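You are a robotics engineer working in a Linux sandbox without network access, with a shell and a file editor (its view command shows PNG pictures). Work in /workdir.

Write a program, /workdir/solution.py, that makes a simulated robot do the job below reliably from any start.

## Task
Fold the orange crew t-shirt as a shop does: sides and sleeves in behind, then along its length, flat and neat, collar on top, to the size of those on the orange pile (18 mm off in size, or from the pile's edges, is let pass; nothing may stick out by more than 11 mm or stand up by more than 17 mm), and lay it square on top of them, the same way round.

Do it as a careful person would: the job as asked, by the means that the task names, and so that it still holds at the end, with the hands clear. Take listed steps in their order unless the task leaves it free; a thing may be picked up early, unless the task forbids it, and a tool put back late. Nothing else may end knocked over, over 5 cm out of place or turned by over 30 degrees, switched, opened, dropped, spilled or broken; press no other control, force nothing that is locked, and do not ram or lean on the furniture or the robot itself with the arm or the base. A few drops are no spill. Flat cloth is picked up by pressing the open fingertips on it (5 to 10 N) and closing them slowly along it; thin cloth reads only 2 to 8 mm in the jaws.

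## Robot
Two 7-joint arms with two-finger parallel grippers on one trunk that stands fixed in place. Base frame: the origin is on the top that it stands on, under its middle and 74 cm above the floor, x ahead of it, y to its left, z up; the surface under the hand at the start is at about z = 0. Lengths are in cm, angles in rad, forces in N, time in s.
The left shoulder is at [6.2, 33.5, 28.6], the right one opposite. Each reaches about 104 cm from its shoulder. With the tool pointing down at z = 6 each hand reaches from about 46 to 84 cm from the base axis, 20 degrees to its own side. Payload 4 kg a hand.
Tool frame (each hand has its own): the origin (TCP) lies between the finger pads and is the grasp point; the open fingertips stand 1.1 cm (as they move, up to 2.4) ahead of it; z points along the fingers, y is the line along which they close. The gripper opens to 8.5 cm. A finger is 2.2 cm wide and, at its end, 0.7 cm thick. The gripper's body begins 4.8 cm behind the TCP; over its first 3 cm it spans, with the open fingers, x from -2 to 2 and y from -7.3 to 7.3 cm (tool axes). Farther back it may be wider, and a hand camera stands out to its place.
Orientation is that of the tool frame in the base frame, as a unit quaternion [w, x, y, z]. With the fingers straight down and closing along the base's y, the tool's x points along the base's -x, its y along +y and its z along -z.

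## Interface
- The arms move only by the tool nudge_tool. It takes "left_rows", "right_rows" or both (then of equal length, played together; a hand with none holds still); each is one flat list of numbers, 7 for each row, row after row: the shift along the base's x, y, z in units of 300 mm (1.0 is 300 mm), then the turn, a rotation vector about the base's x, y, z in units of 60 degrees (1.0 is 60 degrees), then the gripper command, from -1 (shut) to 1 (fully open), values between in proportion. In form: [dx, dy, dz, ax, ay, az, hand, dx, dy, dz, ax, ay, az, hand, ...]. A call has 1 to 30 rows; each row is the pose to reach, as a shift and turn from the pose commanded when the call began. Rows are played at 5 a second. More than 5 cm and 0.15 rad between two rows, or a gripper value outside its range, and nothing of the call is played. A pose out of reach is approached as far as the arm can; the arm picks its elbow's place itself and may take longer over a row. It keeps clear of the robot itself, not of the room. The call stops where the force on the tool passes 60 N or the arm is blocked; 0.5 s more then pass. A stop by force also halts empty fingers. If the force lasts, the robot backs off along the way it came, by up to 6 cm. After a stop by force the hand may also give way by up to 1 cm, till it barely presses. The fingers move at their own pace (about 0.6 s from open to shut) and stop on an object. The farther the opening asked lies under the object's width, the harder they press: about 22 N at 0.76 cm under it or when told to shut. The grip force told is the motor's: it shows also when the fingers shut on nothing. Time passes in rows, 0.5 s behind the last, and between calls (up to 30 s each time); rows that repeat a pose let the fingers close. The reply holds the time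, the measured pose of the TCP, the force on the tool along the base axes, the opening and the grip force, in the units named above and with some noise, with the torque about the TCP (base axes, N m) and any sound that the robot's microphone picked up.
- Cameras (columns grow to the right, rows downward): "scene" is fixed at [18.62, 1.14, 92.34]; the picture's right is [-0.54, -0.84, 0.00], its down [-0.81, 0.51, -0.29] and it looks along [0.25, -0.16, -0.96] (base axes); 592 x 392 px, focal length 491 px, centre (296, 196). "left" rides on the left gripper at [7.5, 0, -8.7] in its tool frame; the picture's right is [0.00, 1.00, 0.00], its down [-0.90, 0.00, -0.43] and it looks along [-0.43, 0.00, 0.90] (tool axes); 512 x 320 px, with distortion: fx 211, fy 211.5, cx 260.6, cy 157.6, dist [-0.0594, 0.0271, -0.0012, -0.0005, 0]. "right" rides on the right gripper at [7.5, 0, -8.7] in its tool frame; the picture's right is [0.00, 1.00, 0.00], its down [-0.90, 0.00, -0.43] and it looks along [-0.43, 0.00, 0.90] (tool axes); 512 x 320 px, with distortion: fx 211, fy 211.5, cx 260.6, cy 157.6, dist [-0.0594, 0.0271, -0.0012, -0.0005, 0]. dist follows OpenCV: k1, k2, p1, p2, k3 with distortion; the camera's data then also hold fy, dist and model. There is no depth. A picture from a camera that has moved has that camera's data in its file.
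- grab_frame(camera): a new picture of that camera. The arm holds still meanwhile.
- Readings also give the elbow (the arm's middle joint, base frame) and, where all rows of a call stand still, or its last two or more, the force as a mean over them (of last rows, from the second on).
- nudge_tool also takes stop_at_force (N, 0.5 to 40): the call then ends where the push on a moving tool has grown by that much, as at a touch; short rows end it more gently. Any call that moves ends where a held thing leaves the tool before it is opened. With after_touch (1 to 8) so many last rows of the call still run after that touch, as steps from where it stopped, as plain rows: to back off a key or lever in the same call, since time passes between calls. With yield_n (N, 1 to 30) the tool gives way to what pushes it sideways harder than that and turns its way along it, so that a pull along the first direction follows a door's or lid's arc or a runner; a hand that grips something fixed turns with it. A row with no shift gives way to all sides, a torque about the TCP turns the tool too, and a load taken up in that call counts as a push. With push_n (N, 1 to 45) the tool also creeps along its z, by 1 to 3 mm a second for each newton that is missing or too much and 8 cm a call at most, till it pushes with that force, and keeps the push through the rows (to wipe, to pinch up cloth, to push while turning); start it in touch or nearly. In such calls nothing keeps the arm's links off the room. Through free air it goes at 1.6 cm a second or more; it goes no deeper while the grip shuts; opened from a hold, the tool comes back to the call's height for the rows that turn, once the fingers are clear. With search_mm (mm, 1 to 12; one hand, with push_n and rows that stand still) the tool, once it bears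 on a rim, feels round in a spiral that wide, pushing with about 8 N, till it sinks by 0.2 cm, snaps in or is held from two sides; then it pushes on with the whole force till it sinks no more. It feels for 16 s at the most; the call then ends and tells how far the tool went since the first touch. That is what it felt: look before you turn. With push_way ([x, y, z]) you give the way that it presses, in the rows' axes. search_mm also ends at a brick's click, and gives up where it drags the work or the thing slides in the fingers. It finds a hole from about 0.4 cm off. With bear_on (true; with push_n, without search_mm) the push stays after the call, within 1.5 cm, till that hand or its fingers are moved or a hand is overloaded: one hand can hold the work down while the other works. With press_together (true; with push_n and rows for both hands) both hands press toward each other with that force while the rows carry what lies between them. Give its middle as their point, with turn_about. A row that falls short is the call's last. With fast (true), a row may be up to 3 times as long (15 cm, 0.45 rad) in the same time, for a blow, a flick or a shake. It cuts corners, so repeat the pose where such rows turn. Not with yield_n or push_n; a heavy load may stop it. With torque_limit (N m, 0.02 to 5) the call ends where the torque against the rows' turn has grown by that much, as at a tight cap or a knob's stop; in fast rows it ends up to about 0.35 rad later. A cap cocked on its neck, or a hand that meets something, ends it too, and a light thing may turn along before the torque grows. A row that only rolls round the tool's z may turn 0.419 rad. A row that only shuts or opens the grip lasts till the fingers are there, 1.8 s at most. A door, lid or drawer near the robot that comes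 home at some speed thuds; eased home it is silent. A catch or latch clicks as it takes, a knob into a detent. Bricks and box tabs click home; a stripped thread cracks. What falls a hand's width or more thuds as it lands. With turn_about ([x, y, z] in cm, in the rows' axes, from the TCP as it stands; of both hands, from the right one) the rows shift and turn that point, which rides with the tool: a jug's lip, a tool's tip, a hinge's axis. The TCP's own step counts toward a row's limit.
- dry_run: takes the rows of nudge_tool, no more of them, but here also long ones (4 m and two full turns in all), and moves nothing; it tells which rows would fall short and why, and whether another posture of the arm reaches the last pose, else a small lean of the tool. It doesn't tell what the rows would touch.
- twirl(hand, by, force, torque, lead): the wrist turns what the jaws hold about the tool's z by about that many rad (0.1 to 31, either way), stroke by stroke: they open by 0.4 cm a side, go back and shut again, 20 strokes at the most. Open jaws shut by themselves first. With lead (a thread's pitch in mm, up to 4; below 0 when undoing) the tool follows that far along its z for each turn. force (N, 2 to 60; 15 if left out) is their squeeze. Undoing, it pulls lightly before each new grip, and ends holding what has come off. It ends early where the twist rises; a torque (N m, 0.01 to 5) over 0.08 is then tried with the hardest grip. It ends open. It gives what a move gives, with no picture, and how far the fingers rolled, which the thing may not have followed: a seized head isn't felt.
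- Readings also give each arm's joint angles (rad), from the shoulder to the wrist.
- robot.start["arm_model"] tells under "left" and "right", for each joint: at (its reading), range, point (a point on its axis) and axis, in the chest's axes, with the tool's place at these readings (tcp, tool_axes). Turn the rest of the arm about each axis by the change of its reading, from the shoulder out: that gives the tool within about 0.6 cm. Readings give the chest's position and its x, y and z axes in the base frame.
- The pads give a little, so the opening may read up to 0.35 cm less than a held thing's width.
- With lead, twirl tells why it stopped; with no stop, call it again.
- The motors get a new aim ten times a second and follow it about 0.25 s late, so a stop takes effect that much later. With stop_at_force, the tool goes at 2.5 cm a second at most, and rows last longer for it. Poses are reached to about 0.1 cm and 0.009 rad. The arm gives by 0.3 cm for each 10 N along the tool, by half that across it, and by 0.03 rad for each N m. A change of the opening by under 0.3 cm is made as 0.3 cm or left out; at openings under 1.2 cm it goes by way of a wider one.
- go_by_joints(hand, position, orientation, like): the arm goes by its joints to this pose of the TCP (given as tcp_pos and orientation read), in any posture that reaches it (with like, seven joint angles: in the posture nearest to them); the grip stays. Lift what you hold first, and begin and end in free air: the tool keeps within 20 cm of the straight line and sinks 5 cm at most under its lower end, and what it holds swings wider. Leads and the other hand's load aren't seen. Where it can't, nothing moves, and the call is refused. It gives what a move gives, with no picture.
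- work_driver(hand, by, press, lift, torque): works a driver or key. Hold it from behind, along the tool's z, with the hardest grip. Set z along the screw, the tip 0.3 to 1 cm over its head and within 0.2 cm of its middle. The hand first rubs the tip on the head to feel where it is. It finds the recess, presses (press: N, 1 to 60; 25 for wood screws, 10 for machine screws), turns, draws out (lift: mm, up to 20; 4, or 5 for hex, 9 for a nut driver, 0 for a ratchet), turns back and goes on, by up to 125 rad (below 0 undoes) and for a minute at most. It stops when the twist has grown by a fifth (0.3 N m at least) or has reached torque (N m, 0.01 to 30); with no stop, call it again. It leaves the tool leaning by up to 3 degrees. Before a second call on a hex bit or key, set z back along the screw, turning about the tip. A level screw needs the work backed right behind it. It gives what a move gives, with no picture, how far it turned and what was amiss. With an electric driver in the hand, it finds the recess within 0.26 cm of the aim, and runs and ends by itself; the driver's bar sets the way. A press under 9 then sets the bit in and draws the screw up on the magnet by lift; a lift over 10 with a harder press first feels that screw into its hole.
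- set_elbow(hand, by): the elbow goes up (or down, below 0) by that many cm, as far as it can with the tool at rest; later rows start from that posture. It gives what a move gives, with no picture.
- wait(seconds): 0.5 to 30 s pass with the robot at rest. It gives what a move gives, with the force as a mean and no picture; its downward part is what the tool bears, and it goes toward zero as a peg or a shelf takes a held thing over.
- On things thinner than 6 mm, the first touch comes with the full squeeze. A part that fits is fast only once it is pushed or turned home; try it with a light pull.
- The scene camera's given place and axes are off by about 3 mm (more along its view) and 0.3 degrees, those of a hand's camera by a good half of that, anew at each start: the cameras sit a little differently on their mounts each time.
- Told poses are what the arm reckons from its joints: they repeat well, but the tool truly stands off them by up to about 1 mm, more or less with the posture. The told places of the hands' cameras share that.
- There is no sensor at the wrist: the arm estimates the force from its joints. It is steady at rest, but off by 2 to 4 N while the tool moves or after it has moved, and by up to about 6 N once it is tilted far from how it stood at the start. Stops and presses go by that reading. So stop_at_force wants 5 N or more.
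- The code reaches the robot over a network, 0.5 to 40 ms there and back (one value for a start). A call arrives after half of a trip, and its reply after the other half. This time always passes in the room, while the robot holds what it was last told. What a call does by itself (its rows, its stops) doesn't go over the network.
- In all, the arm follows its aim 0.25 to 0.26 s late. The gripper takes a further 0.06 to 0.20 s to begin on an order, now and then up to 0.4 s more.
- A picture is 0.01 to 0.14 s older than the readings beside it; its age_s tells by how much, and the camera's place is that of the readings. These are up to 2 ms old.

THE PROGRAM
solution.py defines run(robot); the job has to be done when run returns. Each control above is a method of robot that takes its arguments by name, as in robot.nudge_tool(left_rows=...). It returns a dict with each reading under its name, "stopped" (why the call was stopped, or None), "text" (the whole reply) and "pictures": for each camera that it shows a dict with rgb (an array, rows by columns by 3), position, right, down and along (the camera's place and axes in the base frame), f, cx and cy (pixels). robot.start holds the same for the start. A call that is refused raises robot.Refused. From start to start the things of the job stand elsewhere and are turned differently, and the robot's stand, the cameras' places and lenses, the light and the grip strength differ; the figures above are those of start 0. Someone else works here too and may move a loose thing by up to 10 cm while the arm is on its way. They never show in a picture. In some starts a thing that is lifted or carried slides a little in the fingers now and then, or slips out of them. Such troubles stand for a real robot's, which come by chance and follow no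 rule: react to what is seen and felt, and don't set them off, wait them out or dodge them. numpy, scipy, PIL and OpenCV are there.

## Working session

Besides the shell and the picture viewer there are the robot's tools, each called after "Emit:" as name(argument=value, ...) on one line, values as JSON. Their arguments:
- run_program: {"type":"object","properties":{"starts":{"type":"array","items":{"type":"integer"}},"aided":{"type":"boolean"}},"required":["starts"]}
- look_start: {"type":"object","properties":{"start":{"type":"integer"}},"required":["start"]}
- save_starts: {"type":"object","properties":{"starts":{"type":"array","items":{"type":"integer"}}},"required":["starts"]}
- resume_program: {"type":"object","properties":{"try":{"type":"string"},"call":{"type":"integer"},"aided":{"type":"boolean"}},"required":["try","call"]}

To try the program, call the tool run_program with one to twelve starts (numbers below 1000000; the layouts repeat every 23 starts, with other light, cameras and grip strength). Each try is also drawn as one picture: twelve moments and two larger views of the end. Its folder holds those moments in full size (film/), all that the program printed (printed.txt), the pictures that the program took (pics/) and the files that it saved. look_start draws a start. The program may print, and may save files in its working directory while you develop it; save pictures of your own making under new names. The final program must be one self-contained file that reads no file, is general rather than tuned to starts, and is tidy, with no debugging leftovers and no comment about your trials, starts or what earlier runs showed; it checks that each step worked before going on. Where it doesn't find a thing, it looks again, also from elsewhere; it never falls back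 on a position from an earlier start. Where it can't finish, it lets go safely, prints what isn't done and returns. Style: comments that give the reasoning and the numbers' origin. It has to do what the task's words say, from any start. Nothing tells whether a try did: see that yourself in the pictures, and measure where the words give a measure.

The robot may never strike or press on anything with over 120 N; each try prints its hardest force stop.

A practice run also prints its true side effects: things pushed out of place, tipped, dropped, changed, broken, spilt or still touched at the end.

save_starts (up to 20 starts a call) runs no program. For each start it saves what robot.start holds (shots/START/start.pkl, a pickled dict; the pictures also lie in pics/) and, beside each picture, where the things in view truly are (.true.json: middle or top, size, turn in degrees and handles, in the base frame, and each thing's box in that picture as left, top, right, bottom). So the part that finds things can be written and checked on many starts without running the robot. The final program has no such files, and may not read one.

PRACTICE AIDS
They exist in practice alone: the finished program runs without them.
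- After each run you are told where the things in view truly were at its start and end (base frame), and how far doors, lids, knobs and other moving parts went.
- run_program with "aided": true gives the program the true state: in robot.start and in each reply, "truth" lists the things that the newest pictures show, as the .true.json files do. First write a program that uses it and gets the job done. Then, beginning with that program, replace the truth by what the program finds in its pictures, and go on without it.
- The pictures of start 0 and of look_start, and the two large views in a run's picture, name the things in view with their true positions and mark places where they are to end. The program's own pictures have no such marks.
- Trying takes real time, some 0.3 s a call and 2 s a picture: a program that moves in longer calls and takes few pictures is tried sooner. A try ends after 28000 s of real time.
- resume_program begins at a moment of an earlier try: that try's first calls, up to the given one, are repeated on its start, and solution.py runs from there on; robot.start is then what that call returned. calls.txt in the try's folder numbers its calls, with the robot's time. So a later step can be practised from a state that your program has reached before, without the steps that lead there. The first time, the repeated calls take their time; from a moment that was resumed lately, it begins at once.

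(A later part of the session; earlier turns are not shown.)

```bash
cd /workdir && cat src/g_job.py dev/exp4.py
```

```text
# ------------------------------------------------------------------- the job

SWINGS = (0, 35, -35)           # a corner can be pinched from several sides

# The side folds. The first is the line that the hands hold; a fold's bend takes up
# cloth, so that line lies 1.1 cm farther out than the edge that it makes.
FOLD = HALF_WIDTH + 1.1
SHOULDER = np.array([np.interp(FOLD, (5.6, 14.5), (47.7, 43.3)), FOLD])
FOLD_HANDS = np.array([(SHOULDER[0] - 2.2, HALF_WIDTH - 1.4), (1.8, HALF_WIDTH - 1.4)])
TURN_BACK = 22.3                # the fingertips' height at the turn that makes the second

# The last fold: where the hands hold, and their way as (toward the hem, height, trail).
TUCK_GRIP = 6.7
TUCK = ((0, 6, 0), (9, 15, 0), (18, 22, 0), (28, 17, 0), (39, 7, 0), (42, 4.2, 15), (46, 5.7, 15), (46, 14, 0))


def side_folds(begin):
    """The stops (as in Lay) that fold both sides in. Held by the first fold's line, the
    shirt hangs with that side dropped behind it. Its far side is drawn onto the top,
    front down; then the hands turn back and lay the body over it, front up."""
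    z, b = TURN_BACK + fingertip(0.0), TURN_BACK - 1
    return [(begin, 42, 0), (b - 10, z + 1.6, 0), (b, z, 0), (b - 4, z - 1.4, 0), (0.4 * b, 0.55 * z, 10), (0.0, 3.6, 20)]


def fold_holds():
    """Holds on the first fold's line, at the shoulder and the hem, in the shirt's frame."""
    return [Hold(point, out, 1.8, 4.0, (0, 1), (0, 20, -20))
            for point, out in ((SHOULDER - (0.4, 0), (1, 0)), ((0.0, FOLD), (-1, 0)))]


def mirrored(frames):
    return Frame(frames.origin, frames.first, -frames.second)


class Job(Hands):
    """The steps from the heap to the pile."""

    def __init__(self, robot):
        super().__init__(robot)
        self.last, self.left_at = None, []      # the last lay, if it went well, and where it let go
        self.lanes = self.by_edge = 0           # lays of these kinds in a row
        self.misses = []                        # holds with which a lay failed

    # The bench and the pile

    def survey(self):
        """Map the bench and find the pile. Returns where the shirt seems to be."""
        rig, bench = self.rig, self.bench
        spheres = {h: rig.spheres(h)[0] for h in HANDS}
        pictures = [Picture(data, camera, spheres) for camera, data in rig.robot.start["pictures"].items()]
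        bench.find_edge(pictures)
        bench.learn(pictures)
        rig.raise_elbows()
        # The middle of the strip that both hands work on, then to its left and right.
        middle = np.array([40.0, 0.0])
        middle -= bench.normal * short(bench.depth(middle), 22)
        for shift in (15, 45, -20):
            place = middle + bench.along * min(shift, rig.walls[1][1] - middle @ bench.along - 25)
            new = self.pictures_of(place, bench.along, 58, 20)
            bench.find_edge(new)
            pictures += new
            view = TopView(pictures, bench, np.array([35.0, 15.0]), np.array([75.0, 105.0]), 3.0, cell=0.5)
            if self.measure_pile(find_slab(view)[0].centre):
                view = TopView(pictures, bench, np.array([35.0, 15.0]), np.array([75.0, 105.0]), 1.5, bench.pile.box(1.5), 0.5)
                try:
                    return Cloth(view, bench).centre
                except Trouble:
                    return middle
        raise Trouble("the pile was not found")

    def measure_pile(self, near):
        """Look at the pile from close above; at first also from aside, for its height."""
        bench = self.bench
        top = 4.0 if bench.pile is None else bench.pile.top
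        for _ in range(2):
            above = self.picture_of(near, 42)
            slab, likeness = find_slab(TopView([above], bench, near, 32, top - 1), near, 15)
            if likeness > 0.7 and norm(slab.centre - near) < 6:
                break
            near = slab.centre
        if likeness < 0.7:
            return False
        if bench.pile is None:
            aside = self.picture_of(slab.centre, 42, offset=-16 * self.rig.arms[above.camera].outward(slab.centre))
            height, agreement = print_height([above, aside], slab)
            top = height + 0.6 if agreement > 0.8 else top      # the print lies in a slight hollow
        # A folded shirt is widest about 1.7 cm under its top.
        view = TopView([above], bench, slab.centre, 22, top - 1.7)
        slab = fit_slab(view, find_slab(view, slab.centre, 4)[0])
        self.rig.block = bench.pile = Slab(slab.centre, slab.along, slab.size, top)
        self.note("pile", slab.centre, bearing(slab.along), slab.size, top, likeness)
        return True

    def see_shirt(self, centre, long_way=None, height=58.0, name=""):
        """Find the whole shirt, looking first at `centre`."""
        bench = self.bench
        long_way = bench.along if long_way is None else long_way
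        pictures, cloth = [], None
        elsewhere = iter((35, -35, 70, -70))
        while len(pictures) < 12:
            pictures += self.pictures_of(centre, long_way, height)
            under = TopView(pictures[-2:], bench, bench.pile.centre, 16, bench.pile.top - 1.7, cell=0.5)
            u, v = np.moveaxis(bench.pile.local(under.grid.xy), -1, 0)
            plain = (bench.pile.distance(under.grid.xy) < -2.5) & ((u < -3) | (np.abs(v) > 7))
            if (plain & under.known & ~under.cloth).sum() * under.grid.cell ** 2 > 15:
                self.measure_pile(bench.pile.centre)        # bare top shows there: it was moved
            try:
                cloth = Cloth(TopView(pictures, bench, centre, 55, 0.5, bench.pile.box(1.5)), bench)
            except Trouble:
                centre = centre + bench.along * next(elsewhere, 0)
                continue
            if (cloth.unseen < 4 and norm(cloth.centre - centre) < 20) or len(pictures) >= 6:
                break
            if len(pictures) >= 4:
                pictures.append(self.rig.picture("scene"))
            centre, long_way = cloth.centre, turned(long_way, 0 if len(pictures) < 4 else 60)
        if cloth is None:
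            raise Trouble("the shirt was not found")
        self.show(cloth, name)
        return cloth

    def show(self, *what):
        pass

    # Where to work

    def tuck_room(self, strips):
        """A price for the room that the last fold takes. The collar may hang a little over
        the top's edge before it, and the fold itself afterwards."""
        bench, xy = self.bench, strips.world(along_rim(STRIP * [1.42, 1] - (20, 0), 4.0))
        u = strips.local(np.moveaxis(xy, -2, 0))[..., 0].T
        depth = bench.depth(xy) + np.interp(u, (-20, -10, 35, LENGTH), (2, 0, 0, 5))
        return ((short(np.minimum(bench.clear(xy), bench.pile.distance(xy)).min(-1), 3.0) / 2.5) ** 2
                + (short(depth.min(-1), 4.0) / 4) ** 2 + short(bench.fence(xy).min(-1), 0.0) / 10)

    def find_stations(self):
        """Try the last fold on the model at many places; keep those where it can be done."""
        rig, middle = self.rig, np.array([LENGTH / 2, 0.0])
        xy = self.bench.grid.xy[::2, ::2].reshape(-1, 2)
        xy = xy[(np.maximum(*(rig.reach(h, xy) for h in HANDS)) < 3) & (self.bench.room(xy) > HALF_WIDTH)]
        place, turn = (v.ravel() for v in np.meshgrid(range(len(xy)), Lay.TURNS))
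        strips = facing(xy[place] - middle[0] * heading(turn), turn)
        efforts = []
        for hands in (HANDS, HANDS[::-1]):
            efforts.append(0.0)
            for ahead, z, way in ((0, 2, strips.second), (18, 22, None), (44, 4, None)):
                places = {h: strips.world(middle + (-ahead, v)) for h, v in zip(hands, (TUCK_GRIP, -TUCK_GRIP))}
                # So close together, the hands have room only well ahead of the columns.
                efforts[-1] += rig.tangle(places) / 4 + sum(
                    rig.reach(h, spot, way, z) + (short(spot[:, 0], 30.0) / 10) ** 2 for h, spot in places.items()) / 2
        order, traits, found = np.min(efforts, 0) + self.tuck_room(strips), np.c_[xy[place] / 8, strips.first * 3.5], {}
        for _ in range(120):
            i = order.argmin()
            order += 0.5 * (norm(traits - traits[i]) < 1)
            order[i] = np.inf
            try:
                found[i] = self.plan_tuck(strips[i]).cost
            except Trouble:
                continue
        if not found:
            raise Trouble("there is no room for the last fold")
        self.stations, self.station_prices = strips[list(found)], np.array(list(found.values()))
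        self.note("stations", len(found), np.sort(self.station_prices)[::8])

    def station_price(self, strips):
        """The price of the last fold for shirts in these frames, with a slide before it."""
        middle = np.array([LENGTH / 2, 0.0])
        shift = norm(strips.world(middle)[:, None] - self.stations.world(middle))
        turn = np.abs(wrap(bearing(strips.first)[:, None] - bearing(self.stations.first)))
        slide = np.minimum(shift / 8 + turn / 30, 0.5) + shift / 60 + turn_price(1.5 * turn)
        return (self.station_prices / 2 + slide).min(1)

    def plan_lays(self):
        """Price the four kinds of lay, the last first: each must leave the shirt where
        the hands can go on with it."""
        rig, bench, home = self.rig, self.bench, self.home()
        self.find_stations()

        def lying(xy):
            return bench.cramp(xy) + (norm(xy.mean(-2) - home) / 45) ** 2

        def folded(frames, _):
            strips = shirt_in(frames, *FOLD_HANDS)
            rim = strips.world(along_rim(STRIP, 8.0))
            return lying(rim) / 2 + (short(bench.room(rim).min(1), 3.5) / 3) ** 2 + self.station_price(strips)

        def opened(frames, stops):
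            shirt, far = shirt_in(frames, TIP - (0, 2.5), HEM - (-2, 2)), stops[1][0]
            return (lying(frames.world(spread_over(np.array([(21, 0), (29, far), (-17, far), (-21, 0)]))))
                    + self.pinch_price(shirt, *fold_holds()) + self.fold.onward(mirrored(shirt)) / 2
                    + (short(bench.room(shirt.world([TIP, HEM])).min(1), 3.5) / 2) ** 2)

        def halved(frames, stops):
            half, far = DIAGONAL / 2 - 1, min(33, stops[0][0] - 2)
            pairs = [(Hold((side * 9, far), (0, 1), swings=SWINGS), Hold((side * half, 1), (side, 0), swings=SWINGS)) for side in (1, -1)]
            return (lying(frames.world(spread_over(np.array([(half, 0), (14, far), (-14, far), (-half, 0)]))))
                    + sum(np.minimum(self.pinch_price(frames, *pair), 3.0) for pair in pairs) / 2)

        def long(frames, stops):
            far = min(55, stops[0][0] - 2)
            ends = (Hold((0, far), (0, 1), swings=SWINGS), Hold((0, -1), (0, -1), swings=SWINGS))
            onward = [self.diagonal.onward(Frame(frames.origin, frames.second * a, frames.first * b)) for a in (1, -1) for b in (1, -1)]
            return (lying(frames.world(spread_over(np.array([(0, 0), (9, 15), (9, far - 10), (0, far), (-9, far - 10), (-9, 15)]))))
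                    + self.pinch_price(frames, *ends) + np.min(onward, 0))

        def draws(path, hang, *options):
            return [(path(hang, draw), price) for draw, price in options]

        self.fold = Lay(rig, bench, norm(np.subtract(*FOLD_HANDS)), ((side_folds(-6), 0), (side_folds(-1), 0.3)), folded)
        self.side = Lay(rig, bench, norm(TIP - HEM) - 4, draws(doubled_under, 50, (33, 0), (28, 0.3), (24, 1.0)), opened, 1.5)
        self.diagonal = Lay(rig, bench, DIAGONAL - 5, draws(drawn_out, 34, (40, 0), (34, 0.3), (29, 0.8), (24, 1.6)), halved)
        self.lane = Lay(rig, bench, 0, draws(drawn_out, 57, (64, 0), (57, 0.4), (50, 1.2)), long)

    # Spreading the shirt and folding its sides

    def edge_hold(self, cloth, k, bite=3.0):
        return Hold(cloth.rim[k], cloth.out[k], bite, bite + 2, swings=SWINGS)

    def corner(self, cloth, merit):
        """The rim's point with the most merit, sharp corners preferred. A little chance
        keeps a pinch that has failed from being tried again just so."""
        merit = merit - 12 * cloth.share - 3 * short(self.bench.room(cloth.rim + cloth.out * 2), 1.5) - 30 * ~cloth.true_edge
        merit -= short(1.5, np.minimum(*(self.rig.reach(h, cloth.rim) for h in HANDS))) * 5
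        return (merit - sum(8.0 * (norm(cloth.rim - miss) < 4) for miss in self.misses[-3:])).argmax()

    def plan_fold(self, cloth, shirt):
        """The lay that folds both sides in, if the shirt's +v side lies flat enough."""
        fits = [cloth.fit(shirt, hold.point) for hold in fold_holds()]
        holds = [hold.placed(frame) for hold, (frame, _) in zip(fold_holds(), fits)]
        gap, span = max(gap for _, gap in fits), norm(holds[0].point - holds[1].point)
        self.note("ready", np.array([fits[0][1], fits[1][1], span]))
        if gap > 0.7 or span < 38:
            raise Trouble("the shirt's side is not flat")
        plan = self.plan_lay(holds, self.fold, np.where(self.fold.frames.handedness() == shirt.handedness(), np.inf, 0.0))
        plan.cost += 2 * gap
        return plan

    def plan_side(self, cloth, ends, price):
        """Hung by a sleeve's tip and the hem's corner, the shirt falls open. The face that
        is up now stays up where the cloth ends on the same side of the holds."""
        holds = [self.edge_hold(cloth, k) for k in ends]
        same = self.side.frames.handedness() == np.sign(left_of(holds[0].point - holds[1].point) @ (cloth.centre - holds[1].point))
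        plan = self.plan_lay(holds, self.side, np.where(same == (cloth.print_area > 8), 0.0, 20.0 if self.last is self.side else 4.0))
        plan.cost += price
        return plan

    def next_lay(self, cloth):
        """The plan that takes a shirt which is not yet folded farthest on."""
        def best(plans):
            found = []
            for plan, *arguments in plans:
                try:
                    found.append(plan(*arguments))
                except Trouble as why:
                    self.note("no", why)
            return min(found, key=lambda plan: plan.cost, default=None)

        flanks, plan = cloth.flanks()[:2], None
        self.note("flanks", np.array([flank[0] for flank in flanks] + [9, 9]))
        if cloth.print_area > 15:
            plan = best((self.plan_fold, cloth, shirt) for _, shirt, _ in flanks)
        # Four lays by its side that have not opened it: it is tangled, so begin anew.
        if not plan and self.by_edge < 4:
            plan = best((self.plan_side, cloth, ends, price) for price, _, ends in flanks)
        # Hung by one point, the shirt's lowest point is a corner; laid out long, that is its
        # far end. Hung by that one, the far end is the opposite corner, 53 to 58 cm away.
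        far = self.corner(cloth, norm(cloth.rim - self.left_at[0]) if self.last is self.lane else 0.3 * norm(cloth.rim - cloth.centre))
        near = self.corner(cloth, norm(cloth.rim - cloth.rim[far]))
        self.note("length", norm(cloth.rim[far] - cloth.rim[near]))
        if not plan and self.last is self.lane and norm(cloth.rim[far] - cloth.rim[near]) > 55 - 5 * (self.lanes - 1):
            plan = best([(self.plan_lay, [self.edge_hold(cloth, k) for k in (far, near)], self.diagonal)])
        return plan or self.plan_lay([self.edge_hold(cloth, far, 3.0 if self.last is self.lane else 4.0)], self.lane)

    def open_out(self, cloth):
        """Do the next lay. Returns where to look for the shirt then: its middle and its long way."""
        plan = self.next_lay(cloth)
        kind, frame = plan.kind, plan.frame
        missed, self.last = len(self.misses), None
        self.misses += [hold.point for hold in plan.holds.values()]
        self.lay(plan)
        del self.misses[missed:]
        self.last, self.left_at = kind, kind.hands_at(frame, 0.0)
        self.lanes = self.lanes + 1 if kind is self.lane else 0
        self.by_edge = self.by_edge + (kind is self.side) if kind is not self.lane else 0
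        if kind is self.lane:
            return frame.world((0, 27)), frame.second
        return frame.world((0, 10 if kind is self.fold else 17)), frame.first

    # Folding along the length

    def plan_tuck(self, strip, length=LENGTH):
        """The plan for the last fold. The hands lean apart to pass each other."""
        middle = length / 2 - 0.4
        holds = [Hold((middle, side * TUCK_GRIP), (1, 0), 0.0, 7.0, (1, 0), splays=[(0, -lean * side) for lean in (-8, 4, 16, 26)])
                 for side in (1, -1)]
        paths = [[(at(strip.world(hold.point - (ahead, 0)), z), 0, strip.first * trail) for ahead, z, trail in TUCK] for hold in holds]
        plan = self.plan_carry([hold.placed(strip) for hold in holds], paths)
        plan.cost += self.tuck_room(strip) + sum((1 + poses[k][1][2, 2]) for poses in plan.poses.values() for k in (4, 7))
        plan.frame = Frame(strip.world((middle - 30, 0)), -strip.first, -strip.second)
        return plan

    def fold_length(self, strip, length, slides):
        """Fold along the length, or first slide the shirt to where that can be done. Lifted
        by its middle line just until the hem comes free, and carried on toward the hem, it
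        lies down with the hem's half under the collar's. Lifted higher, the sleeves would
        swing out. Returns the plan that was done."""
        try:
            plan = self.plan_tuck(strip, length)
        except Trouble:
            plan = None
        self.note("stay", plan and plan.cost, self.station_prices.min())
        if not plan or plan.cost > self.station_prices.min() + 1.0 + slides / 2:
            plan = self.plan_slide(strip, np.array([(37, 0), (11, 0)]), along_rim(STRIP, 8.0), self.stations, self.station_prices)
            self.slide(plan)
            return plan
        self.note("tuck", list(plan.holds), strip.origin, round(bearing(strip.first)), plan.cost, plan)
        self.pinch(plan, check=False)
        self.rig.move(*(plan.leg(k) for k in range(2, len(plan) - 2)))
        self.check_grip(plan.holds)
        self.let_go([plan.leg(-2), plan.leg(-1)])
        return plan
def body(robot):
    j=Job(robot); c=j.survey(); log('walls',[round(o) for n,o in j.rig.walls]); way=None; name='heap'; slides=0
    for step in range(9):
        try:
            cloth=j.see_shirt(c,way,45 if name=='strip' else 58,name=name)
            if not step: j.plan_lays(); j.note('planned',0)
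            c=cloth.centre
            if name=='packet': break
            if name=='strip':
                s,length,sides=cloth.strip(); log('WID',round(length,1),np.round(sides[::5],1).tolist(),'print',s.local(cloth.print_middle).round(1))
                w=sides[:,1]-sides[:,0]
                if 45<length<51 and w.max()<23 and w[:38].min()>18 and cloth.print_area>40:
                    p=j.fold_length(s,length,slides); slides+=1; name='packet' if p.holds else 'strip'; c,way=p.frame.world((0 if p.holds else 24,0)),p.frame.first
                    continue
            c,way=j.open_out(cloth); slides=0; name={j.lane:'lane',j.diagonal:'diag',j.side:'side',j.fold:'strip'}[j.last]
        except Trouble as w:
            log('Trouble',w); j.make_safe(); name='unknown'
    robot.wait(seconds=.5)
```

```bash
cd /workdir && cat dev/st.py dev/rows.py dev/dbg2.py dev/mk.sh dev/setup.py dev/exp2.py dev/ed.py; ls runs | tail -30; df -h /workdir | tail -1
```

```text
# load recorded states as Cloth objects
import sys,glob,pickle,os,re,numpy as np,cv2
sys.path.insert(0,'/workdir/dev')
import builtins
ns={}; exec(compile(''.join(open(f).read() for f in sorted(glob.glob('/workdir/src/[a-y]_*.py')))+open('/workdir/dev/dbg.py').read()+open('/workdir/dev/dbg2.py').read(),'src','exec'),ns)
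globals().update({k:v for k,v in ns.items() if k[0]!='_'})
class Fake:
    def __init__(s,n): s.start=pickle.load(open(f'/workdir/shots/{n%23}/start.pkl','rb'))
def states(pattern,names=None):
    for d in sorted(x for p in pattern.split(',') for x in glob.glob('/workdir/runs/'+p)):
        if not os.path.exists(d+'/states.pkl'): continue
        S=pickle.load(open(d+'/states.pkl','rb')); P=pickle.load(open(d+'/pics.pkl','rb')); n=int(d.split('start')[-1])
        for k,s in enumerate(S):
            if names and not any(s['name'].startswith(x) for x in names): continue
            j=Job(Fake(n)); b=j.bench; p=s['pile']; b.pile=Slab(p['centre'],p['along'],p['size'],p['top']); b.normal=s['normal']; b.along=left_of(b.normal); b.offset=s['offset']; b.clearance=s['clearance']; j.rig.walls=s['walls']; b.colours=s['colours']
            pics=[Picture(P[i][2],P[i][1],{h:j.rig.arms[h].spheres(np.array([P[i][2]['joints'][h]]))[0] for h in HANDS}) for i in s['pics']]
            yield f"{d.split('/')[-1][:3]}s{n}.{k}{s['name']}",j,s,pics
def cloths(pattern,names=None):
    for name,j,s,pics in states(pattern,names):
        yield name,j,s,Cloth(TopView(pics,j.bench,s['centre'],55,.5,j.bench.pile.box(1.5)),j.bench)
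def tile(c,name,lines=(),marks=(),W=330,half=38,view=None,centre=None):
    v=view or c.view; g=v.grid; centre=c.centre if centre is None else centre; rgb=np.pad(mosaic(v),((200,200),(200,200),(0,0))); i=((centre-g.low)/g.cell).astype(int)+200; n=int(half/g.cell)
    im=cv2.resize(rgb[i[0]-n:i[0]+n,i[1]-n:i[1]+n][::-1,::-1,::-1].astype('u1'),(W,W),interpolation=cv2.INTER_AREA if W<2*n else cv2.INTER_CUBIC); c0=g.low+(i-200-.5)*g.cell
    px=lambda p:(int(round(W/2-(p[1]-c0[1])*W/2/half)),int(round(W/2-(p[0]-c0[0])*W/2/half)))
    for k,l in enumerate(lines): cv2.polylines(im,[np.array([px(p) for p in l])],False,[(0,255,0),(255,255,0),(255,0,255)][k%3],1)
    for k,p in enumerate(marks): cv2.circle(im,px(p),3,(255,0,0),-1); cv2.putText(im,str(k),px(p),0,.45,(255,255,255),1)
    for r,t in enumerate(name.split('\n')): cv2.putText(im,t,(3,13+15*r),0,.45,(0,0,0),3); cv2.putText(im,t,(3,13+15*r),0,.45,(0,255,255),1)
    return im
def sheet(ims,c=6):
    while len(ims)%c: ims.append(ims[0]*0)
    cv2.imwrite('/workdir/dev/v.png',np.vstack([np.hstack(ims[i:i+c]) for i in range(0,len(ims),c)]))
# rows.py run W [starts]: one row of states for each try, same scale
import sys; sys.path.insert(0,'/workdir/dev'); from st import *
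W=int(sys.argv[2]); rows={}; names=sys.argv[3].split(',') if len(sys.argv)>3 else None
for name,j,s,c in cloths(sys.argv[1],names):
    if 'heap' in name: continue
    fl=c.flanks()[:2]; t=s['truth']
    lines=[np.array([c.rim[e[0]],f.world(ARMPIT),c.rim[e[1]]]) for p,f,e in fl]
    rows.setdefault(name.split('.')[0],[]).append(tile(c,name[4:]+f' L{int(name[4:].split(".")[0])%23}\n'+' '.join(f'{p:.1f}' for p,_,_ in fl)+f' p{c.print_area:.0f}',lines,t['own_corners']+[t['neck']] if t else [],W,34))
if names: sheet(sum(rows.values(),[]),1920//W)
else:
    n=max(map(len,rows.values())); sheet([im for r in rows.values() for im in r+[r[0]*0]*(n-len(r))],n)
def plan_pic(self,plan,name,poly=None):
    b=self.bench; k=2; g=b.grid; im=np.stack([(b.depth(g.xy)>0)*(90+90*(b.clearance>0))]*3,-1).astype('u1'); im=np.ascontiguousarray(cv2.resize(im,None,fx=k,fy=k)[::-1,::-1])
    px=lambda p:(int((g.shape[1]-.5-(p[1]-g.low[1]))*k),int((g.shape[0]-.5-(p[0]-g.low[0]))*k))
    cv2.fillPoly(im,[np.array([px(p) for p in b.pile.corners()])],(60,120,200))
    if poly is not None: cv2.polylines(im,[np.array([px(p) for p in poly])],True,(0,0,0),1)
    for h,P in plan.poses.items():
        c=(255,0,0) if h=='left' else (0,0,255); cv2.polylines(im,[np.array([px(p) for p,r in P])],False,c,1); cv2.circle(im,px(P[0][0]),4,c,1); cv2.circle(im,px(max(P,key=lambda t:t[0][2])[0]),3,c,-1)
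    _shown[0]+=1; cv2.imwrite(f'plan_{_shown[0]:02d}_{name}.png',im[40:-40,30:-30])
def _note(self,*a):
    if isinstance(a[-1],Plan): plan_pic(self,a[-1],a[0],getattr(self,'poly',None)); a=a[:-1]
    log('NOTE',*[np.round(x,1).tolist() if isinstance(x,(np.ndarray,float)) and np.size(x)>1 else (round(float(x),2) if isinstance(x,float) else x) for x in a],'cpu',round(time.process_time()))
_states=[]
def mosaic(view):
    P=view.grid.points(view.z); rgb=np.zeros((*view.grid.shape,3)); ws=np.zeros(view.grid.shape)+1e-30
    for p in view.pictures:
        seen,c=p.sample(P,p.rgb); w=seen*(unit(p.eye-P)[...,2]/norm(p.eye-P)*50)**12; rgb+=c*w[...,None]; ws+=w
    return rgb/ws[...,None]
def _show(self,cloth,name,lines=(),marks=None):
    v=cloth.view; t=self.rig.robot.truth.get('shirt'); b=self.bench
    c=np.clip(((cloth.centre-v.grid.low)/v.grid.cell).astype(int),0,None); n=int((40 if cloth.area>620 or 'lane' in name else 22)/v.grid.cell); lo=np.maximum(c-n,0); rgb=mosaic(v)[lo[0]:c[0]+n,lo[1]:c[1]+n]
    g=Grid(v.grid.low+lo*v.grid.cell,v.grid.low+(lo+rgb.shape[:2])*v.grid.cell-1e-6,v.grid.cell)
    k=v.grid.read(np.arange(v.known.size).reshape(v.known.shape).astype('f4'),cloth.rim[cloth.true_edge],0).astype(int)
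    full=mosaic(v); full.reshape(-1,3)[k]=(0,255,0); rgb=full[lo[0]:c[0]+n,lo[1]:c[1]+n]
    show(g,rgb,name,(t['own_corners']+[t['neck']] if t else []) if marks is None else marks,[None][:0]+list(lines))
    log('SEE',name,'area',round(cloth.area),'print',round(cloth.print_area),'unseen',cloth.unseen,'centre',np.round(cloth.centre,1))
    spy=self.rig.robot; ids=[[i for i,(_,_,d) in enumerate(spy.pics) if d['rgb'] is p.rgb] for p in v.pictures]
    _states.append(dict(name=name,pics=[i[0] for i in ids if i],centre=(v.grid.xy[0,0]+v.grid.xy[-1,-1])/2,pile=b.pile.__dict__,normal=b.normal,offset=b.offset,clearance=b.clearance,walls=self.rig.walls,colours=dict(b.colours),truth=t,call=spy.n))
    pickle.dump(_states,open('states.pkl','wb')); pickle.dump(spy.pics,open('pics.pkl','wb'))
Job.note=_note; Job.show=_show
def why(g,ways):
    out=[];T={}
    for h,W in ways.items():
        arm=g.arms[h]; best=None
        for price,poses,note in W:
            for sw in SWIVELS:
                q=arm.postures(poses[0][0][None],poses[0][1][None],np.array([sw])); row=[]
                for k,(p,r) in enumerate(poses):
                    p0,r0=poses[max(k-1,0)]; w=(0,'')
                    for f in(.25,.5,.75,1):
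                        goal=p0+(p-p0)*f; q=arm.follow(q,goal[None],(Rotation.from_rotvec(turn_between(r0,r)*f).as_matrix()@r0)[None],3); s=arm.spheres(q)
                        m=np.minimum(q-arm.low,arm.high-q)[0]; wl=g.walls; g.walls=[]; a=g.strain(h,q,s)[0]; g.walls=wl; b=g.strain(h,q,s)[0]-a; j=(short(m,.2)/.15).max()**2
                        c={'j%d'%m.argmin():j,'wall':b,'near':a-j,'miss':3*short(.3,norm(arm.forward(q)[0][0]-goal))}; kk=max(c,key=c.get); w=max(w,(sum(c.values()),kk))
                    row.append(w)
                if best is None or max(row)[0]<max(best)[0]: best=row; P=poses
        out.append(h+' '+' '.join(f'{k}:{v:.1f}{n}@{np.round(P[k][0]).tolist()}' for k,(v,n) in enumerate(best) if v>.7) if best else h+' noway')
    return ' | '.join(out)
_choose=Rig.choose
def _ch(self,prices,build,*a,**k):
    try: return _choose(self,prices,build,*a,**k)
    except Trouble:
        for i in np.argsort(prices)[[0,3,12,40] if len(prices)>40 else [0]]: log('WHY',round(float(prices[i]),2),why(self,build(i)))
        raise
if os.environ.get('WHY'): Rig.choose=_ch
#!/bin/bash
# mk.sh exp.py : build a development solution.py
cd /workdir
cat src/[a-y]_*.py dev/dbg.py dev/dbg2.py > solution.py
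for f in "$@"; do cat dev/$f >> solution.py; done
cat >> solution.py <<'X'

def run(robot):
    spy=Spy(robot)
    try: body(spy)
    except Exception: log(traceback.format_exc())
    finally: spy.save()
X
python3 -c "import ast;ast.parse(open('solution.py').read())"
def resumed(robot):
    import sys; sys.path.insert(0,'/workdir/dev'); from sim import LAY
    j=Job(robot); g,b=j.rig,j.bench; a,d,end,px,py,pa,hx,hy=LAY[start_no()%23]; b.normal=heading(a); b.along=left_of(b.normal); b.offset=d
    g.walls=[(-b.normal,80-d),(b.along,end),(-b.along,70)]; taken=np.zeros(b.grid.shape,bool)
    for n,o in g.walls: taken|=b.grid.xy@n>o
    for f in (*b.columns,(0,0)): taken|=norm(b.grid.xy-f)<6
    b.clearance=b.grid.depth(~taken); b.pile=Slab((px,py),heading(pa),(23.7,21.5),4.1); b.learn=lambda p:None
    g.grip={h:g.opening(h) if g.opening(h)>1 else 0. for h in HANDS}
    return j
def corners(j): return np.array(j.rig.robot.truth['shirt']['own_corners'])[:,:2]
def packet(g,target,name):
    grid,mask=look(g,target,45,name=name)
    o=grid.outline(mask); (cx,cy),(w,h),a=cv2.minAreaRect(o.astype('f4')); log('rect',np.round([cx,cy,w,h,a],1)); log(g.robot.truth['shirt'])
    return np.array([cx,cy]),a,(w+.8,h+.8),o
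def trailer(c0,t0,c1,t1,r,L=18.,n=14,k=1.):
    a0,a1=c0-(L-r)*heading(t0),c1-(L-r)*heading(t1); m=norm(a1-a0)*k; s=np.linspace(0,1,n)[:,None]
    B=[a0,a0+heading(t0)*m/3,a1-heading(t1)*m/3,a1]
    a=(1-s)**3*B[0]+3*s*(1-s)**2*B[1]+3*s*s*(1-s)*B[2]+s**3*B[3]; d=unit((1-s)**2*(B[1]-B[0])+2*s*(1-s)*(B[2]-B[1])+s*s*(B[3]-B[2]))
    return a+L*d,d
def pull(g,edge,out,P,D,Z,w=6.5,bite=4.,zend=0.):
    path=[(at(p,z+fingertip(0)),wrap(bearing(d)-bearing(out)),(0,0),left_of(d)) for p,d,z in zip(P,D,Z)]
    plan,legs=job(g,[(edge,out)],[path],w,bite,hands=[('left',)])
    g.move(*legs); h='left'; p,r=g.aim[h]; d=at(D[-1])
    g.robot.tag='let go'
    p=tcp_for(at(P[-1],zend+.7),r,0)
    g.move({h:(p,),'rows':2},{h:(tcp_for(at(P[-1],zend+.7),r,5)+d*2.5,None,5.),'rows':4},{h:(p+d*4+UP*2,)},{h:(p+d*4+UP*10,None,OPEN)})

def press_move(g,c,yaw,base,shift,turn,force):
    h='left'; pl=[{h:[(at(c,base+10),tool_down(heading(yaw+f))),(at(c,base+2),tool_down(heading(yaw+f))),(at(c+shift,base+2),tool_down(heading(yaw+f+turn)))]} for f in(0,180)]
    i,q,_=g.choose(pl); g.begin(pl[i],q); pp=pl[i][h]; g.robot.tag='press'
    g.move({h:(at(c,1.1+base+2.5),None,OPEN)}); f0=g.force(h)[2]; z=2.5
    while g.force(h)[2]-f0<force and z>.2:
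        z-=.6 if z>1.5 else .3; g.move({h:(at(c,1.1+base+z),)})
    g.move({h:(at(c+shift,1.1+base+z),pp[2][1]),'step':.8}); g.move({h:(at(c+shift,base+10),)})
def body(g):
    v=variant(); C=np.array([35.8,67.7]); A=17.
    def heights(P,top=6.):
        d=np.maximum(abs((P-C)@heading(A))-12.2,abs((P-C)@heading(A+90))-10.75)
        return np.interp(d,[5,18],[top,2.])
    if v=='d':
        press_move(g,C-heading(A)*2,A+90,4.1,heading(A)*3,0,3); look1(g,'left',C,5,name='slide')
        press_move(g,C,A,4.1,np.zeros(2),-15,3); look1(g,'left',C,5,name='twist')
        press_move(g,C,A,4.1,heading(A+90)*3,0,6); look1(g,'left',C,5,name='slide2')
        return
    c,a,size,o=packet(g,[44,-12],'p0'); t=a+90*round((90-a)/90)
    if v=='e':
        press_move(g,c,t+90,0,np.array([-8,15.]),-60,4); c,a,size,o=packet(g,c+[-8,15],'p1'); t=a+90*round((45-a)/90)
        e=heading(t+138); edge=o[np.argmax(o@e)]+e*.4
        P,D=trailer(c,t+138,C,A+138,norm(edge-c)-5.5+2.7); pull(g,edge,e,P,D,heights(P,7),bite=5.5,w=8,zend=4.1)
    look1(g,'left',C,5,name='end')
def sub(p,a,b):
    p='/workdir/'+p; s=open(p).read(); assert s.count(a)==1,(p,a,s.count(a)); open(p,'w').write(s.replace(a,b))
def between(p,a,z,b):
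    p='/workdir/'+p; s=open(p).read(); i=s.index(a); j=s.index(z,i) if z else len(s); open(p,'w').write(s[:i]+b+s[j:])
A,B,C,D,E,F,G=('src/'+n+'.py' for n in('a_base','b_rig','c_see','d_bench','e_shirt','f_hands','g_job'))
058_start471
058_start474
058_start478
058_start479
058_start481
059_start14
060_start483
060_start484
060_start485
060_start486
060_start487
060_start489
060_start491
060_start492
060_start494
060_start496
060_start501
060_start504
061_start506
061_start507
061_start508
061_start509
061_start510
061_start512
061_start514
061_start515
061_start517
061_start519
061_start524
061_start527
/dev/vda        252G  4.4G   77G   6% /
```

```bash
cd /workdir && cat dev/dbg.py dev/sim.py dev/hooks.py dev/mock.py dev/pk.py dev/tt.py
```

```text
# development helpers, appended to the program's parts
import os, time, pickle, traceback
def log(*a):
    with open('log.txt','a') as f: print(*a,file=f)
def start_no():
    import re
    return int(re.findall(r'start(\d+)',os.getcwd())[-1])
class Spy:
    def __init__(s,robot):
        s.robot=robot; s.start=robot.start; s.Refused=robot.Refused; s.n=0; s.pics=[]; s.tag=''; s.truth={}; s.last=robot.start; s.t0=time.time()
        s.note(robot.start)
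        if 'arm_model' not in s.start:
            log('resumed; keys',list(s.start))
            s.start={**pickle.load(open(f'/workdir/shots/{start_no()%23}/start.pkl','rb')),**s.start}
    def note(s,r):
        for t in r.get('truth',[]) or []:
            if 'crew' in t['name']: s.truth['shirt']=t
            elif 'folded' in t['name'] and t['centre'][2]>2: s.truth['pile']=t
    def __getattr__(s,name):
        f=getattr(s.robot,name)
        def call(**k):
            t=time.time(); s.n+=1
            try: r=f(**k)
            except Exception as e:
                log(f'#{s.n} {name} REFUSED {e}'); raise
            s.note(r)
            if name=='grab_frame':
                s.pics.append((f'#{s.n} {s.tag}',k['camera'],dict(r['pictures'][k['camera']],joints={h:s.last[h+'_joint angles'] for h in HANDS},truth=dict(s.truth))))
                t=s.truth.get('shirt',{})
                log(f'#{s.n} pic[{len(s.pics)-1}] {k["camera"]} {s.tag}',*[t.get(x) for x in('own_corners','neck','lies_open','top_z')])
            elif 'time' in r:
                s.last=r
                hs=[h for h in HANDS if h+'_rows' in k or k.get('hand')==h] or HANDS
                log(f'#{s.n} {name[:5]} {s.tag} t={r["time"]} real={time.time()-t:.0f}',*[f"{h[0]}:{np.round(r[h+'_tcp_pos'],1).tolist()} F{r[h+'_wrist_force']} o{r[h+'_opening']}" for h in hs],(r['stopped'] or '')[:110])
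            return r
        return call
    def save(s):
        pickle.dump(s.pics,open('pics.pkl','wb')); log('END real',round(time.time()-s.t0),'sim',s.last['time'])
_shown=[0]
def show(grid,rgb,name,marks=(),lines=(),box=None):
    im=np.ascontiguousarray(rgb[::-1,::-1].astype('u1')); k=2 if grid.cell>=.2 and im.shape[0]<400 else 1
    im=cv2.resize(im,None,fx=k,fy=k,interpolation=cv2.INTER_CUBIC)
    def px(p):
        i=(np.asarray(p)[:2]-grid.low)/grid.cell
        return int((grid.shape[1]-.5-i[1])*k),int((grid.shape[0]-.5-i[0])*k)
    for j,l in enumerate(lines): cv2.polylines(im,[np.array([px(p) for p in l])],True,[(0,255,0),(0,255,255),(255,0,255)][j%3],1)
    for j,p in enumerate(marks):
        cv2.circle(im,px(p),3,(0,0,255),-1); cv2.putText(im,str(j),px(p),0,.45,(255,255,255),1)
    _shown[0]+=1
    cv2.imwrite(f'top_{_shown[0]:02d}_{name}.png',im[:,:,::-1])
def variant():
    import fcntl
    with open('/workdir/dev/queue.txt','r+') as f:
        fcntl.flock(f,fcntl.LOCK_EX); L=f.read().split(); f.seek(0); f.truncate(); f.write(' '.join(L[1:]))
    log('variant',L[:1]); return L[0] if L else 'a'
# sim.py layouts : run solution.py on the kinematic mock with drawn pictures
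import sys,os,time; sys.path.insert(0,'/workdir/dev')
from mock import Mock
import numpy as np,cv2,json
from scipy.spatial.transform import Rotation
LAY={0:(0,59,63,31.6,28.5,23,42,-2),1:(0,53.5,58,32,29,-30,33,-17),2:(-45,38.4,119,68.1,52.4,-54,52,32),3:(0,48.6,63,31.2,30,5,27,-8),4:(-45,38.4,82,46.7,35,-27,20,-4),5:(-45,38.4,119,75,51,-36,55,28),6:(0,48.6,48,29,21,6,27,-27),7:(-45,38.4,107,70.7,48.5,-40,42,21),8:(0,38.6,123,15,86,6,17,58),9:(-45,33.4,98,51.9,40.8,-71,36,14),10:(-45,43.5,108,69.5,47.1,-12,38,12),11:(-45,33.4,106,53,46,-28,41,15),12:(-45,43.5,113,72,53,-50,48,19),13:(-45,33.4,115,60,53.3,-52,52,23),14:(0,58.6,104,35.8,67.7,17,40,40),15:(-45,38.4,102,54.4,37.1,-66,37,11),16:(-45,33.4,117,67.7,53.9,-37,47,30),17:(-45,33.4,117,72,58,-36,56,38),18:(0,53.6,48,24.3,13.8,1,31,-23),19:(0,53.6,68,34.4,38.7,-23,32,3),20:(-45,38.4,112,66.6,41.2,-19,47,24),21:(-45,38.4,83,43.6,28.3,-71,27,0),22:(-45,38.4,112,67.5,50.9,-30,46,12)}
class Sim(Mock):
    def __init__(s,ns,L):
        super().__init__(ns,L,Sim.draw); a,s.d,s.end,px,py,pa,hx,hy=LAY[L]; H=ns['heading']; s.n=H(a); s.pile=ns['Slab']((px,py),H(pa),(23.7,21.5),4.1)
        s.poly=np.array([hx,hy])+H(np.arange(0,360,40))*np.array([13,9,10,9,11,9,10,8,9])[:,None]; s.slab=None; s.z=0; s.rays={}
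    def set_elbow(s,hand,by):
        p,R=s.A[hand].forward(s.q[hand])[:2]; s.q[hand]=s.A[hand].postures(p,R,np.array([.2])); return s.reply()
    def reply(s):
        r=super().reply()
        for h in s.A: r[h+'_elbow']=s.A[h].forward(s.q[h])[2][0,3].tolist()
        return r
    def draw(s,cam):
        d=dict(s.start['pictures'][cam]); ns=s.ns
        if cam!='scene':
            p,R=(v[0] for v in s.A[cam].forward(s.q[cam])[:2])
            d.update(position=p+R@[7.5,0,-8.7],right=R@[0,1,0],down=R@[-.902,0,-.432],along=R@[-.432,0,.902],dist=[0]*5)
        h,w=d['rgb'].shape[:2]; v,u=np.mgrid[:h,:w]
        ray=((u-d['cx'])/d['f'])[...,None]*d['right']+((v-d['cy'])/d.get('fy',d['f']))[...,None]*d['down']+d['along']; e=np.array(d['position'])
        hit=lambda z:e[:2]+ray[...,:2]*((z-e[2])/np.minimum(ray[...,2],-1e-2))[...,None]
        xy=hit(0); im=np.zeros((h,w,3),'f4'); im[:]=(190,152,108); dep=s.d-xy@s.n
        im[dep<0]=(185,136,93); im[(dep>82)|(xy@ns['left_of'](s.n)>s.end)]=(150,135,125)
        def slab(S,z):
            im[S.distance(hit(z-1.7 if z>3 else .5))<0]=(205,105,58); k=ns['print_pattern'](S.local(hit(z-.6)))[...,None]; im[:]=im*(1-k)+k*np.array([235,215,200])
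        slab(s.pile,4.1)
        if s.poly is not None:
            m=np.zeros((1000,1000),'u1'); cv2.fillPoly(m,[np.round((s.poly[:,::-1]+100)*4).astype('i4')],1); i=np.clip(np.round((hit(.5)+100)*4),0,999).astype(int)
            im[m[i[...,0],i[...,1]]>0]=(205,105,58)
        if s.slab is not None: slab(s.slab,s.slab.top)
        if getattr(s,'marks',None) is not None: k=ns['print_pattern'](s.marks.local(hit(.5)))[...,None]; im[:]=im*(1-k)+k*np.array([235,215,200])
        d['rgb']=im.astype('u1'); return d
def go(L):
    os.makedirs(f'/tmp/mock_start{L}',exist_ok=True); os.chdir(f'/tmp/mock_start{L}'); os.system('rm -f *')
    ns={}; exec(compile(open('/workdir/solution.py').read(),'solution.py','exec'),ns); m=Sim(ns,L); J=ns['Job']
    def hook(name,f):
        if not hasattr(J,name): return
        old=getattr(J,name)
        def new(self,*a,**k):
            r=old(self,*a,**k); f(r,self,*a); return r
        setattr(J,name,new)
    exec(open('/workdir/dev/hooks.py').read(),{**ns,'hook':hook,'m':m})
    t=time.time(); ns['run'](m)
    L_=open('log.txt').readlines(); pat=sys.argv[2].split(',') if len(sys.argv)>2 else ['NOTE lay']
    return f'== {L} {time.time()-t:.0f}s\n'+''.join(l[:220].rstrip()+'\n' for l in L_ if any(p in l for p in pat))+(''.join(L_[-3:-2]) if any('Traceback' in l for l in L_) else '')
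if __name__=='__main__':
    from multiprocessing import Pool
    Ls=range(23) if sys.argv[1]=='all' else [int(x) for x in sys.argv[1].split(',')]
    with Pool(2) as p:
        for r in p.imap(go,Ls): print(r,end='',flush=True)
def put(f,poly,up=True): m.poly=f.world(poly); m.marks=Frame(f.world((36.4,0)),-f.first,f.second) if up else None
def lay(r,j,plan):
    f,k=plan.frame,plan.kind; d=max(f.local(p[:2])[1] for P in plan.poses.values() for p,_ in P[4:5])
    if k is j.lane: put(f,[(0,-1),(7,15),(7,40),(0,min(56,d-5)),(-7,40),(-7,15)],0)
    elif k is j.diagonal:
        g=Frame(f.origin,f.first*np.random.choice([1,-1]),-f.second); s=shirt_in(g,HEM*MIRROR,TIP)
        uv=f.local(s.world(along_rim(OUTLINE[3:]))); uv[:,1]=np.maximum(uv[:,1]+min(d-36,0),np.minimum(uv[:,1],3*(1-abs(uv[:,0])/32)+1)); put(f,uv,0)
    elif k is j.side:
        s=shirt_in(f,TIP-(0,2.5),HEM-(-2,2)); m.sides=getattr(m,'sides',0)+1
        put(s,np.array([(u,max(v,-7)) for u,v in OUTLINE]),m.sides>1)
    else: put(shirt_in(f,*FOLD_HANDS),STRIP)
def slide(r,j,plan):
    f=plan.frame
    if m.slab is None: put(f,STRIP)
    else: m.slab=Slab(f.origin,f.first,(24.4,21.3),2.5)
def tuck(p,j,*a):
    if p.holds: m.slab=Slab(p.frame.origin,p.frame.first,(24.4,21.3),2.5); m.poly=m.marks=None
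def pull(f,j,*a): m.slab=Slab(m.pile.centre,m.pile.along,(24.4,21.3),6.5)
hook('lay',lay); hook('slide',slide); hook('fold_length',tuck); hook('pull',pull)
# kinematic stand-in for the robot, to catch coding errors before a real try
import pickle,sys,os,numpy as np
from scipy.spatial.transform import Rotation
class Mock:
    class Refused(Exception): pass
    def __init__(s,ns,start=0,render=None):
        import json
        s.start=pickle.load(open(f'/workdir/shots/{start}/start.pkl','rb')); s.ns=ns; s.render=render
        s.start['truth']=sum([json.load(open(f'/workdir/shots/{start}/pics/000_{c}.true.json'))['things'] for c in('scene','left','right')],[])
        s.A={h:ns['Arm'](s.start,h) for h in('left','right')}; s.q={h:np.array([s.start[h+'_joint angles']]) for h in s.A}; s.w={h:8.5 for h in s.A}; s.t=0
    def reply(s):
        r={'time':round(s.t,1),'stopped':None,'text':''}
        for h in s.A:
            p,R=(v[0] for v in s.A[h].forward(s.q[h])[:2]); x,y,z,w=Rotation.from_matrix(R).as_quat()
            r.update({h+'_tcp_pos':p.tolist(),h+'_orientation':[w,x,y,z],h+'_joint angles':s.q[h][0].tolist(),h+'_opening':max(s.w[h],.4),h+'_wrist_force':[0,0,0],h+'_finger_force':20})
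        return r
    def nudge_tool(s,left_rows=None,right_rows=None,**k):
        for h,rows in(('left',left_rows),('right',right_rows)):
            if rows is None: continue
            rows=np.reshape(rows,(-1,7)); assert len(rows)<=30
            p,R=(v[0] for v in s.A[h].forward(s.q[h])[:2])
            for row in rows:
                s.q[h]=s.A[h].follow(s.q[h],(p+row[:3]*30)[None],(Rotation.from_rotvec(row[3:6]*np.pi/3).as_matrix()@R)[None],4); s.w[h]=(row[6]+1)*4.25
            n=len(rows)
        s.t+=n*.2+.5
        return s.reply()
    def go_by_joints(s,hand,position,orientation,like):
        s.t+=1+2.2*np.abs(s.q[hand]-like).max(); s.q[hand]=np.array([like]); return s.reply()
    def wait(s,seconds): s.t+=seconds; return s.reply()
    def grab_frame(s,camera):
        return {'pictures':{camera:s.render(s,camera) if s.render else s.start['pictures'][camera]}}
if __name__=='__main__':
    os.makedirs('/tmp/mock_start0',exist_ok=True); os.chdir('/tmp/mock_start0'); open('log.txt','w')
    ns={}; exec(compile(open('/workdir/solution.py').read(),'solution.py','exec'),ns); ns['run'](Mock(ns))
    print(''.join(l[:160].rstrip()+'\n' for l in open('log.txt').readlines()[-14:]))
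import sys,glob,cv2,numpy as np
rows=[]
for d in sorted(d for g in sys.argv[1:] for d in glob.glob('/workdir/runs/'+g)):
    L=open(d+'/log.txt').readlines(); print(d[-12:],*[l.strip()[:100] for l in L if any(k in l for k in('variant','Trouble','Error'))])
    for a,b in zip(L,L[1:]):
        if b.startswith('SEE'): print('  ',a.strip()[-118:])
        if b.startswith('WID'): print('  ',b.strip())
    ims=[]
    for f in sorted(glob.glob(d+'/top_*')):
        if 'film' in f: continue
        b=cv2.imread(f); h,w=b.shape[:2]; k=220 if 'strip' in f else 130; b=np.pad(b,((100,100),(100,100),(0,0)))[h//2-30:h//2+230,w//2+100-k:w//2+100+k].copy()
        for x in(k-98,k+98): b[::4,x]=255
        for y in(130-86,130+86): b[y,::4]=255
        cv2.putText(b,d.split('/')[-1][:3]+f.split('_')[-1][:-4],(2,12),0,.45,(0,0,0),1); ims.append(b)
    if ims: rows.append(np.hstack(ims))
W=max(r.shape[1] for r in rows); rows=[np.pad(r,((0,0),(0,W-r.shape[1]),(0,0))) for r in rows]; c=max(1,1900//W) if len(rows)>2 else 1; c=min(c,2)
while len(rows)%c: rows.append(rows[0]*0)
cv2.imwrite('/workdir/dev/v.png',np.vstack([np.hstack(rows[i:i+c]) for i in range(0,len(rows),c)]))
# tt.py cols size glob... : sheet of top views (cropped about the middle by CROP)
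import sys,glob,cv2,numpy as np,os,re
c,W=int(sys.argv[1]),int(sys.argv[2]); k=float(os.environ.get('CROP',1))
key=lambda f:[int(x) for x in re.findall(r'\d+',f)]
fs=sorted({f for g in sys.argv[3:] for f in glob.glob('/workdir/runs/'+g)},key=key); ims=[]
for f in fs:
    a=cv2.imread(f); h,w=a.shape[:2]; a=a[int(h*(1-k)/2):int(h*(1+k)/2),int(w*(1-k)/2):int(w*(1+k)/2)]
    s=W/max(a.shape[:2]); a=cv2.resize(a,None,fx=s,fy=s,interpolation=cv2.INTER_AREA)[:W,:W]; im=np.zeros((W,W,3),'u1'); im[:a.shape[0],:a.shape[1]]=a
    d=f.split('/')[-2]; t=f"{d[:3]}s{d.split('start')[1]}L{key(d)[1]%23} {f.split('/')[-1][:-4].replace('top_','')}"
    cv2.putText(im,t,(3,13),0,.45,(0,0,0),3); cv2.putText(im,t,(3,13),0,.45,(0,255,255),1); ims.append(im)
while len(ims)%c: ims.append(ims[0]*0)
cv2.imwrite('/workdir/dev/v.png',np.vstack([np.hstack(ims[i:i+c]) for i in range(0,len(ims),c)]))
```

```bash
cd /workdir && export OMP_NUM_THREADS=1 && python3 dev/rows.py '061_start50[6789],061_start51[02]' 240 && cp dev/v.png dev/v1.png && python3 dev/rows.py '061_start51[4579],061_start52*' 240
```

```text
(no output)
```

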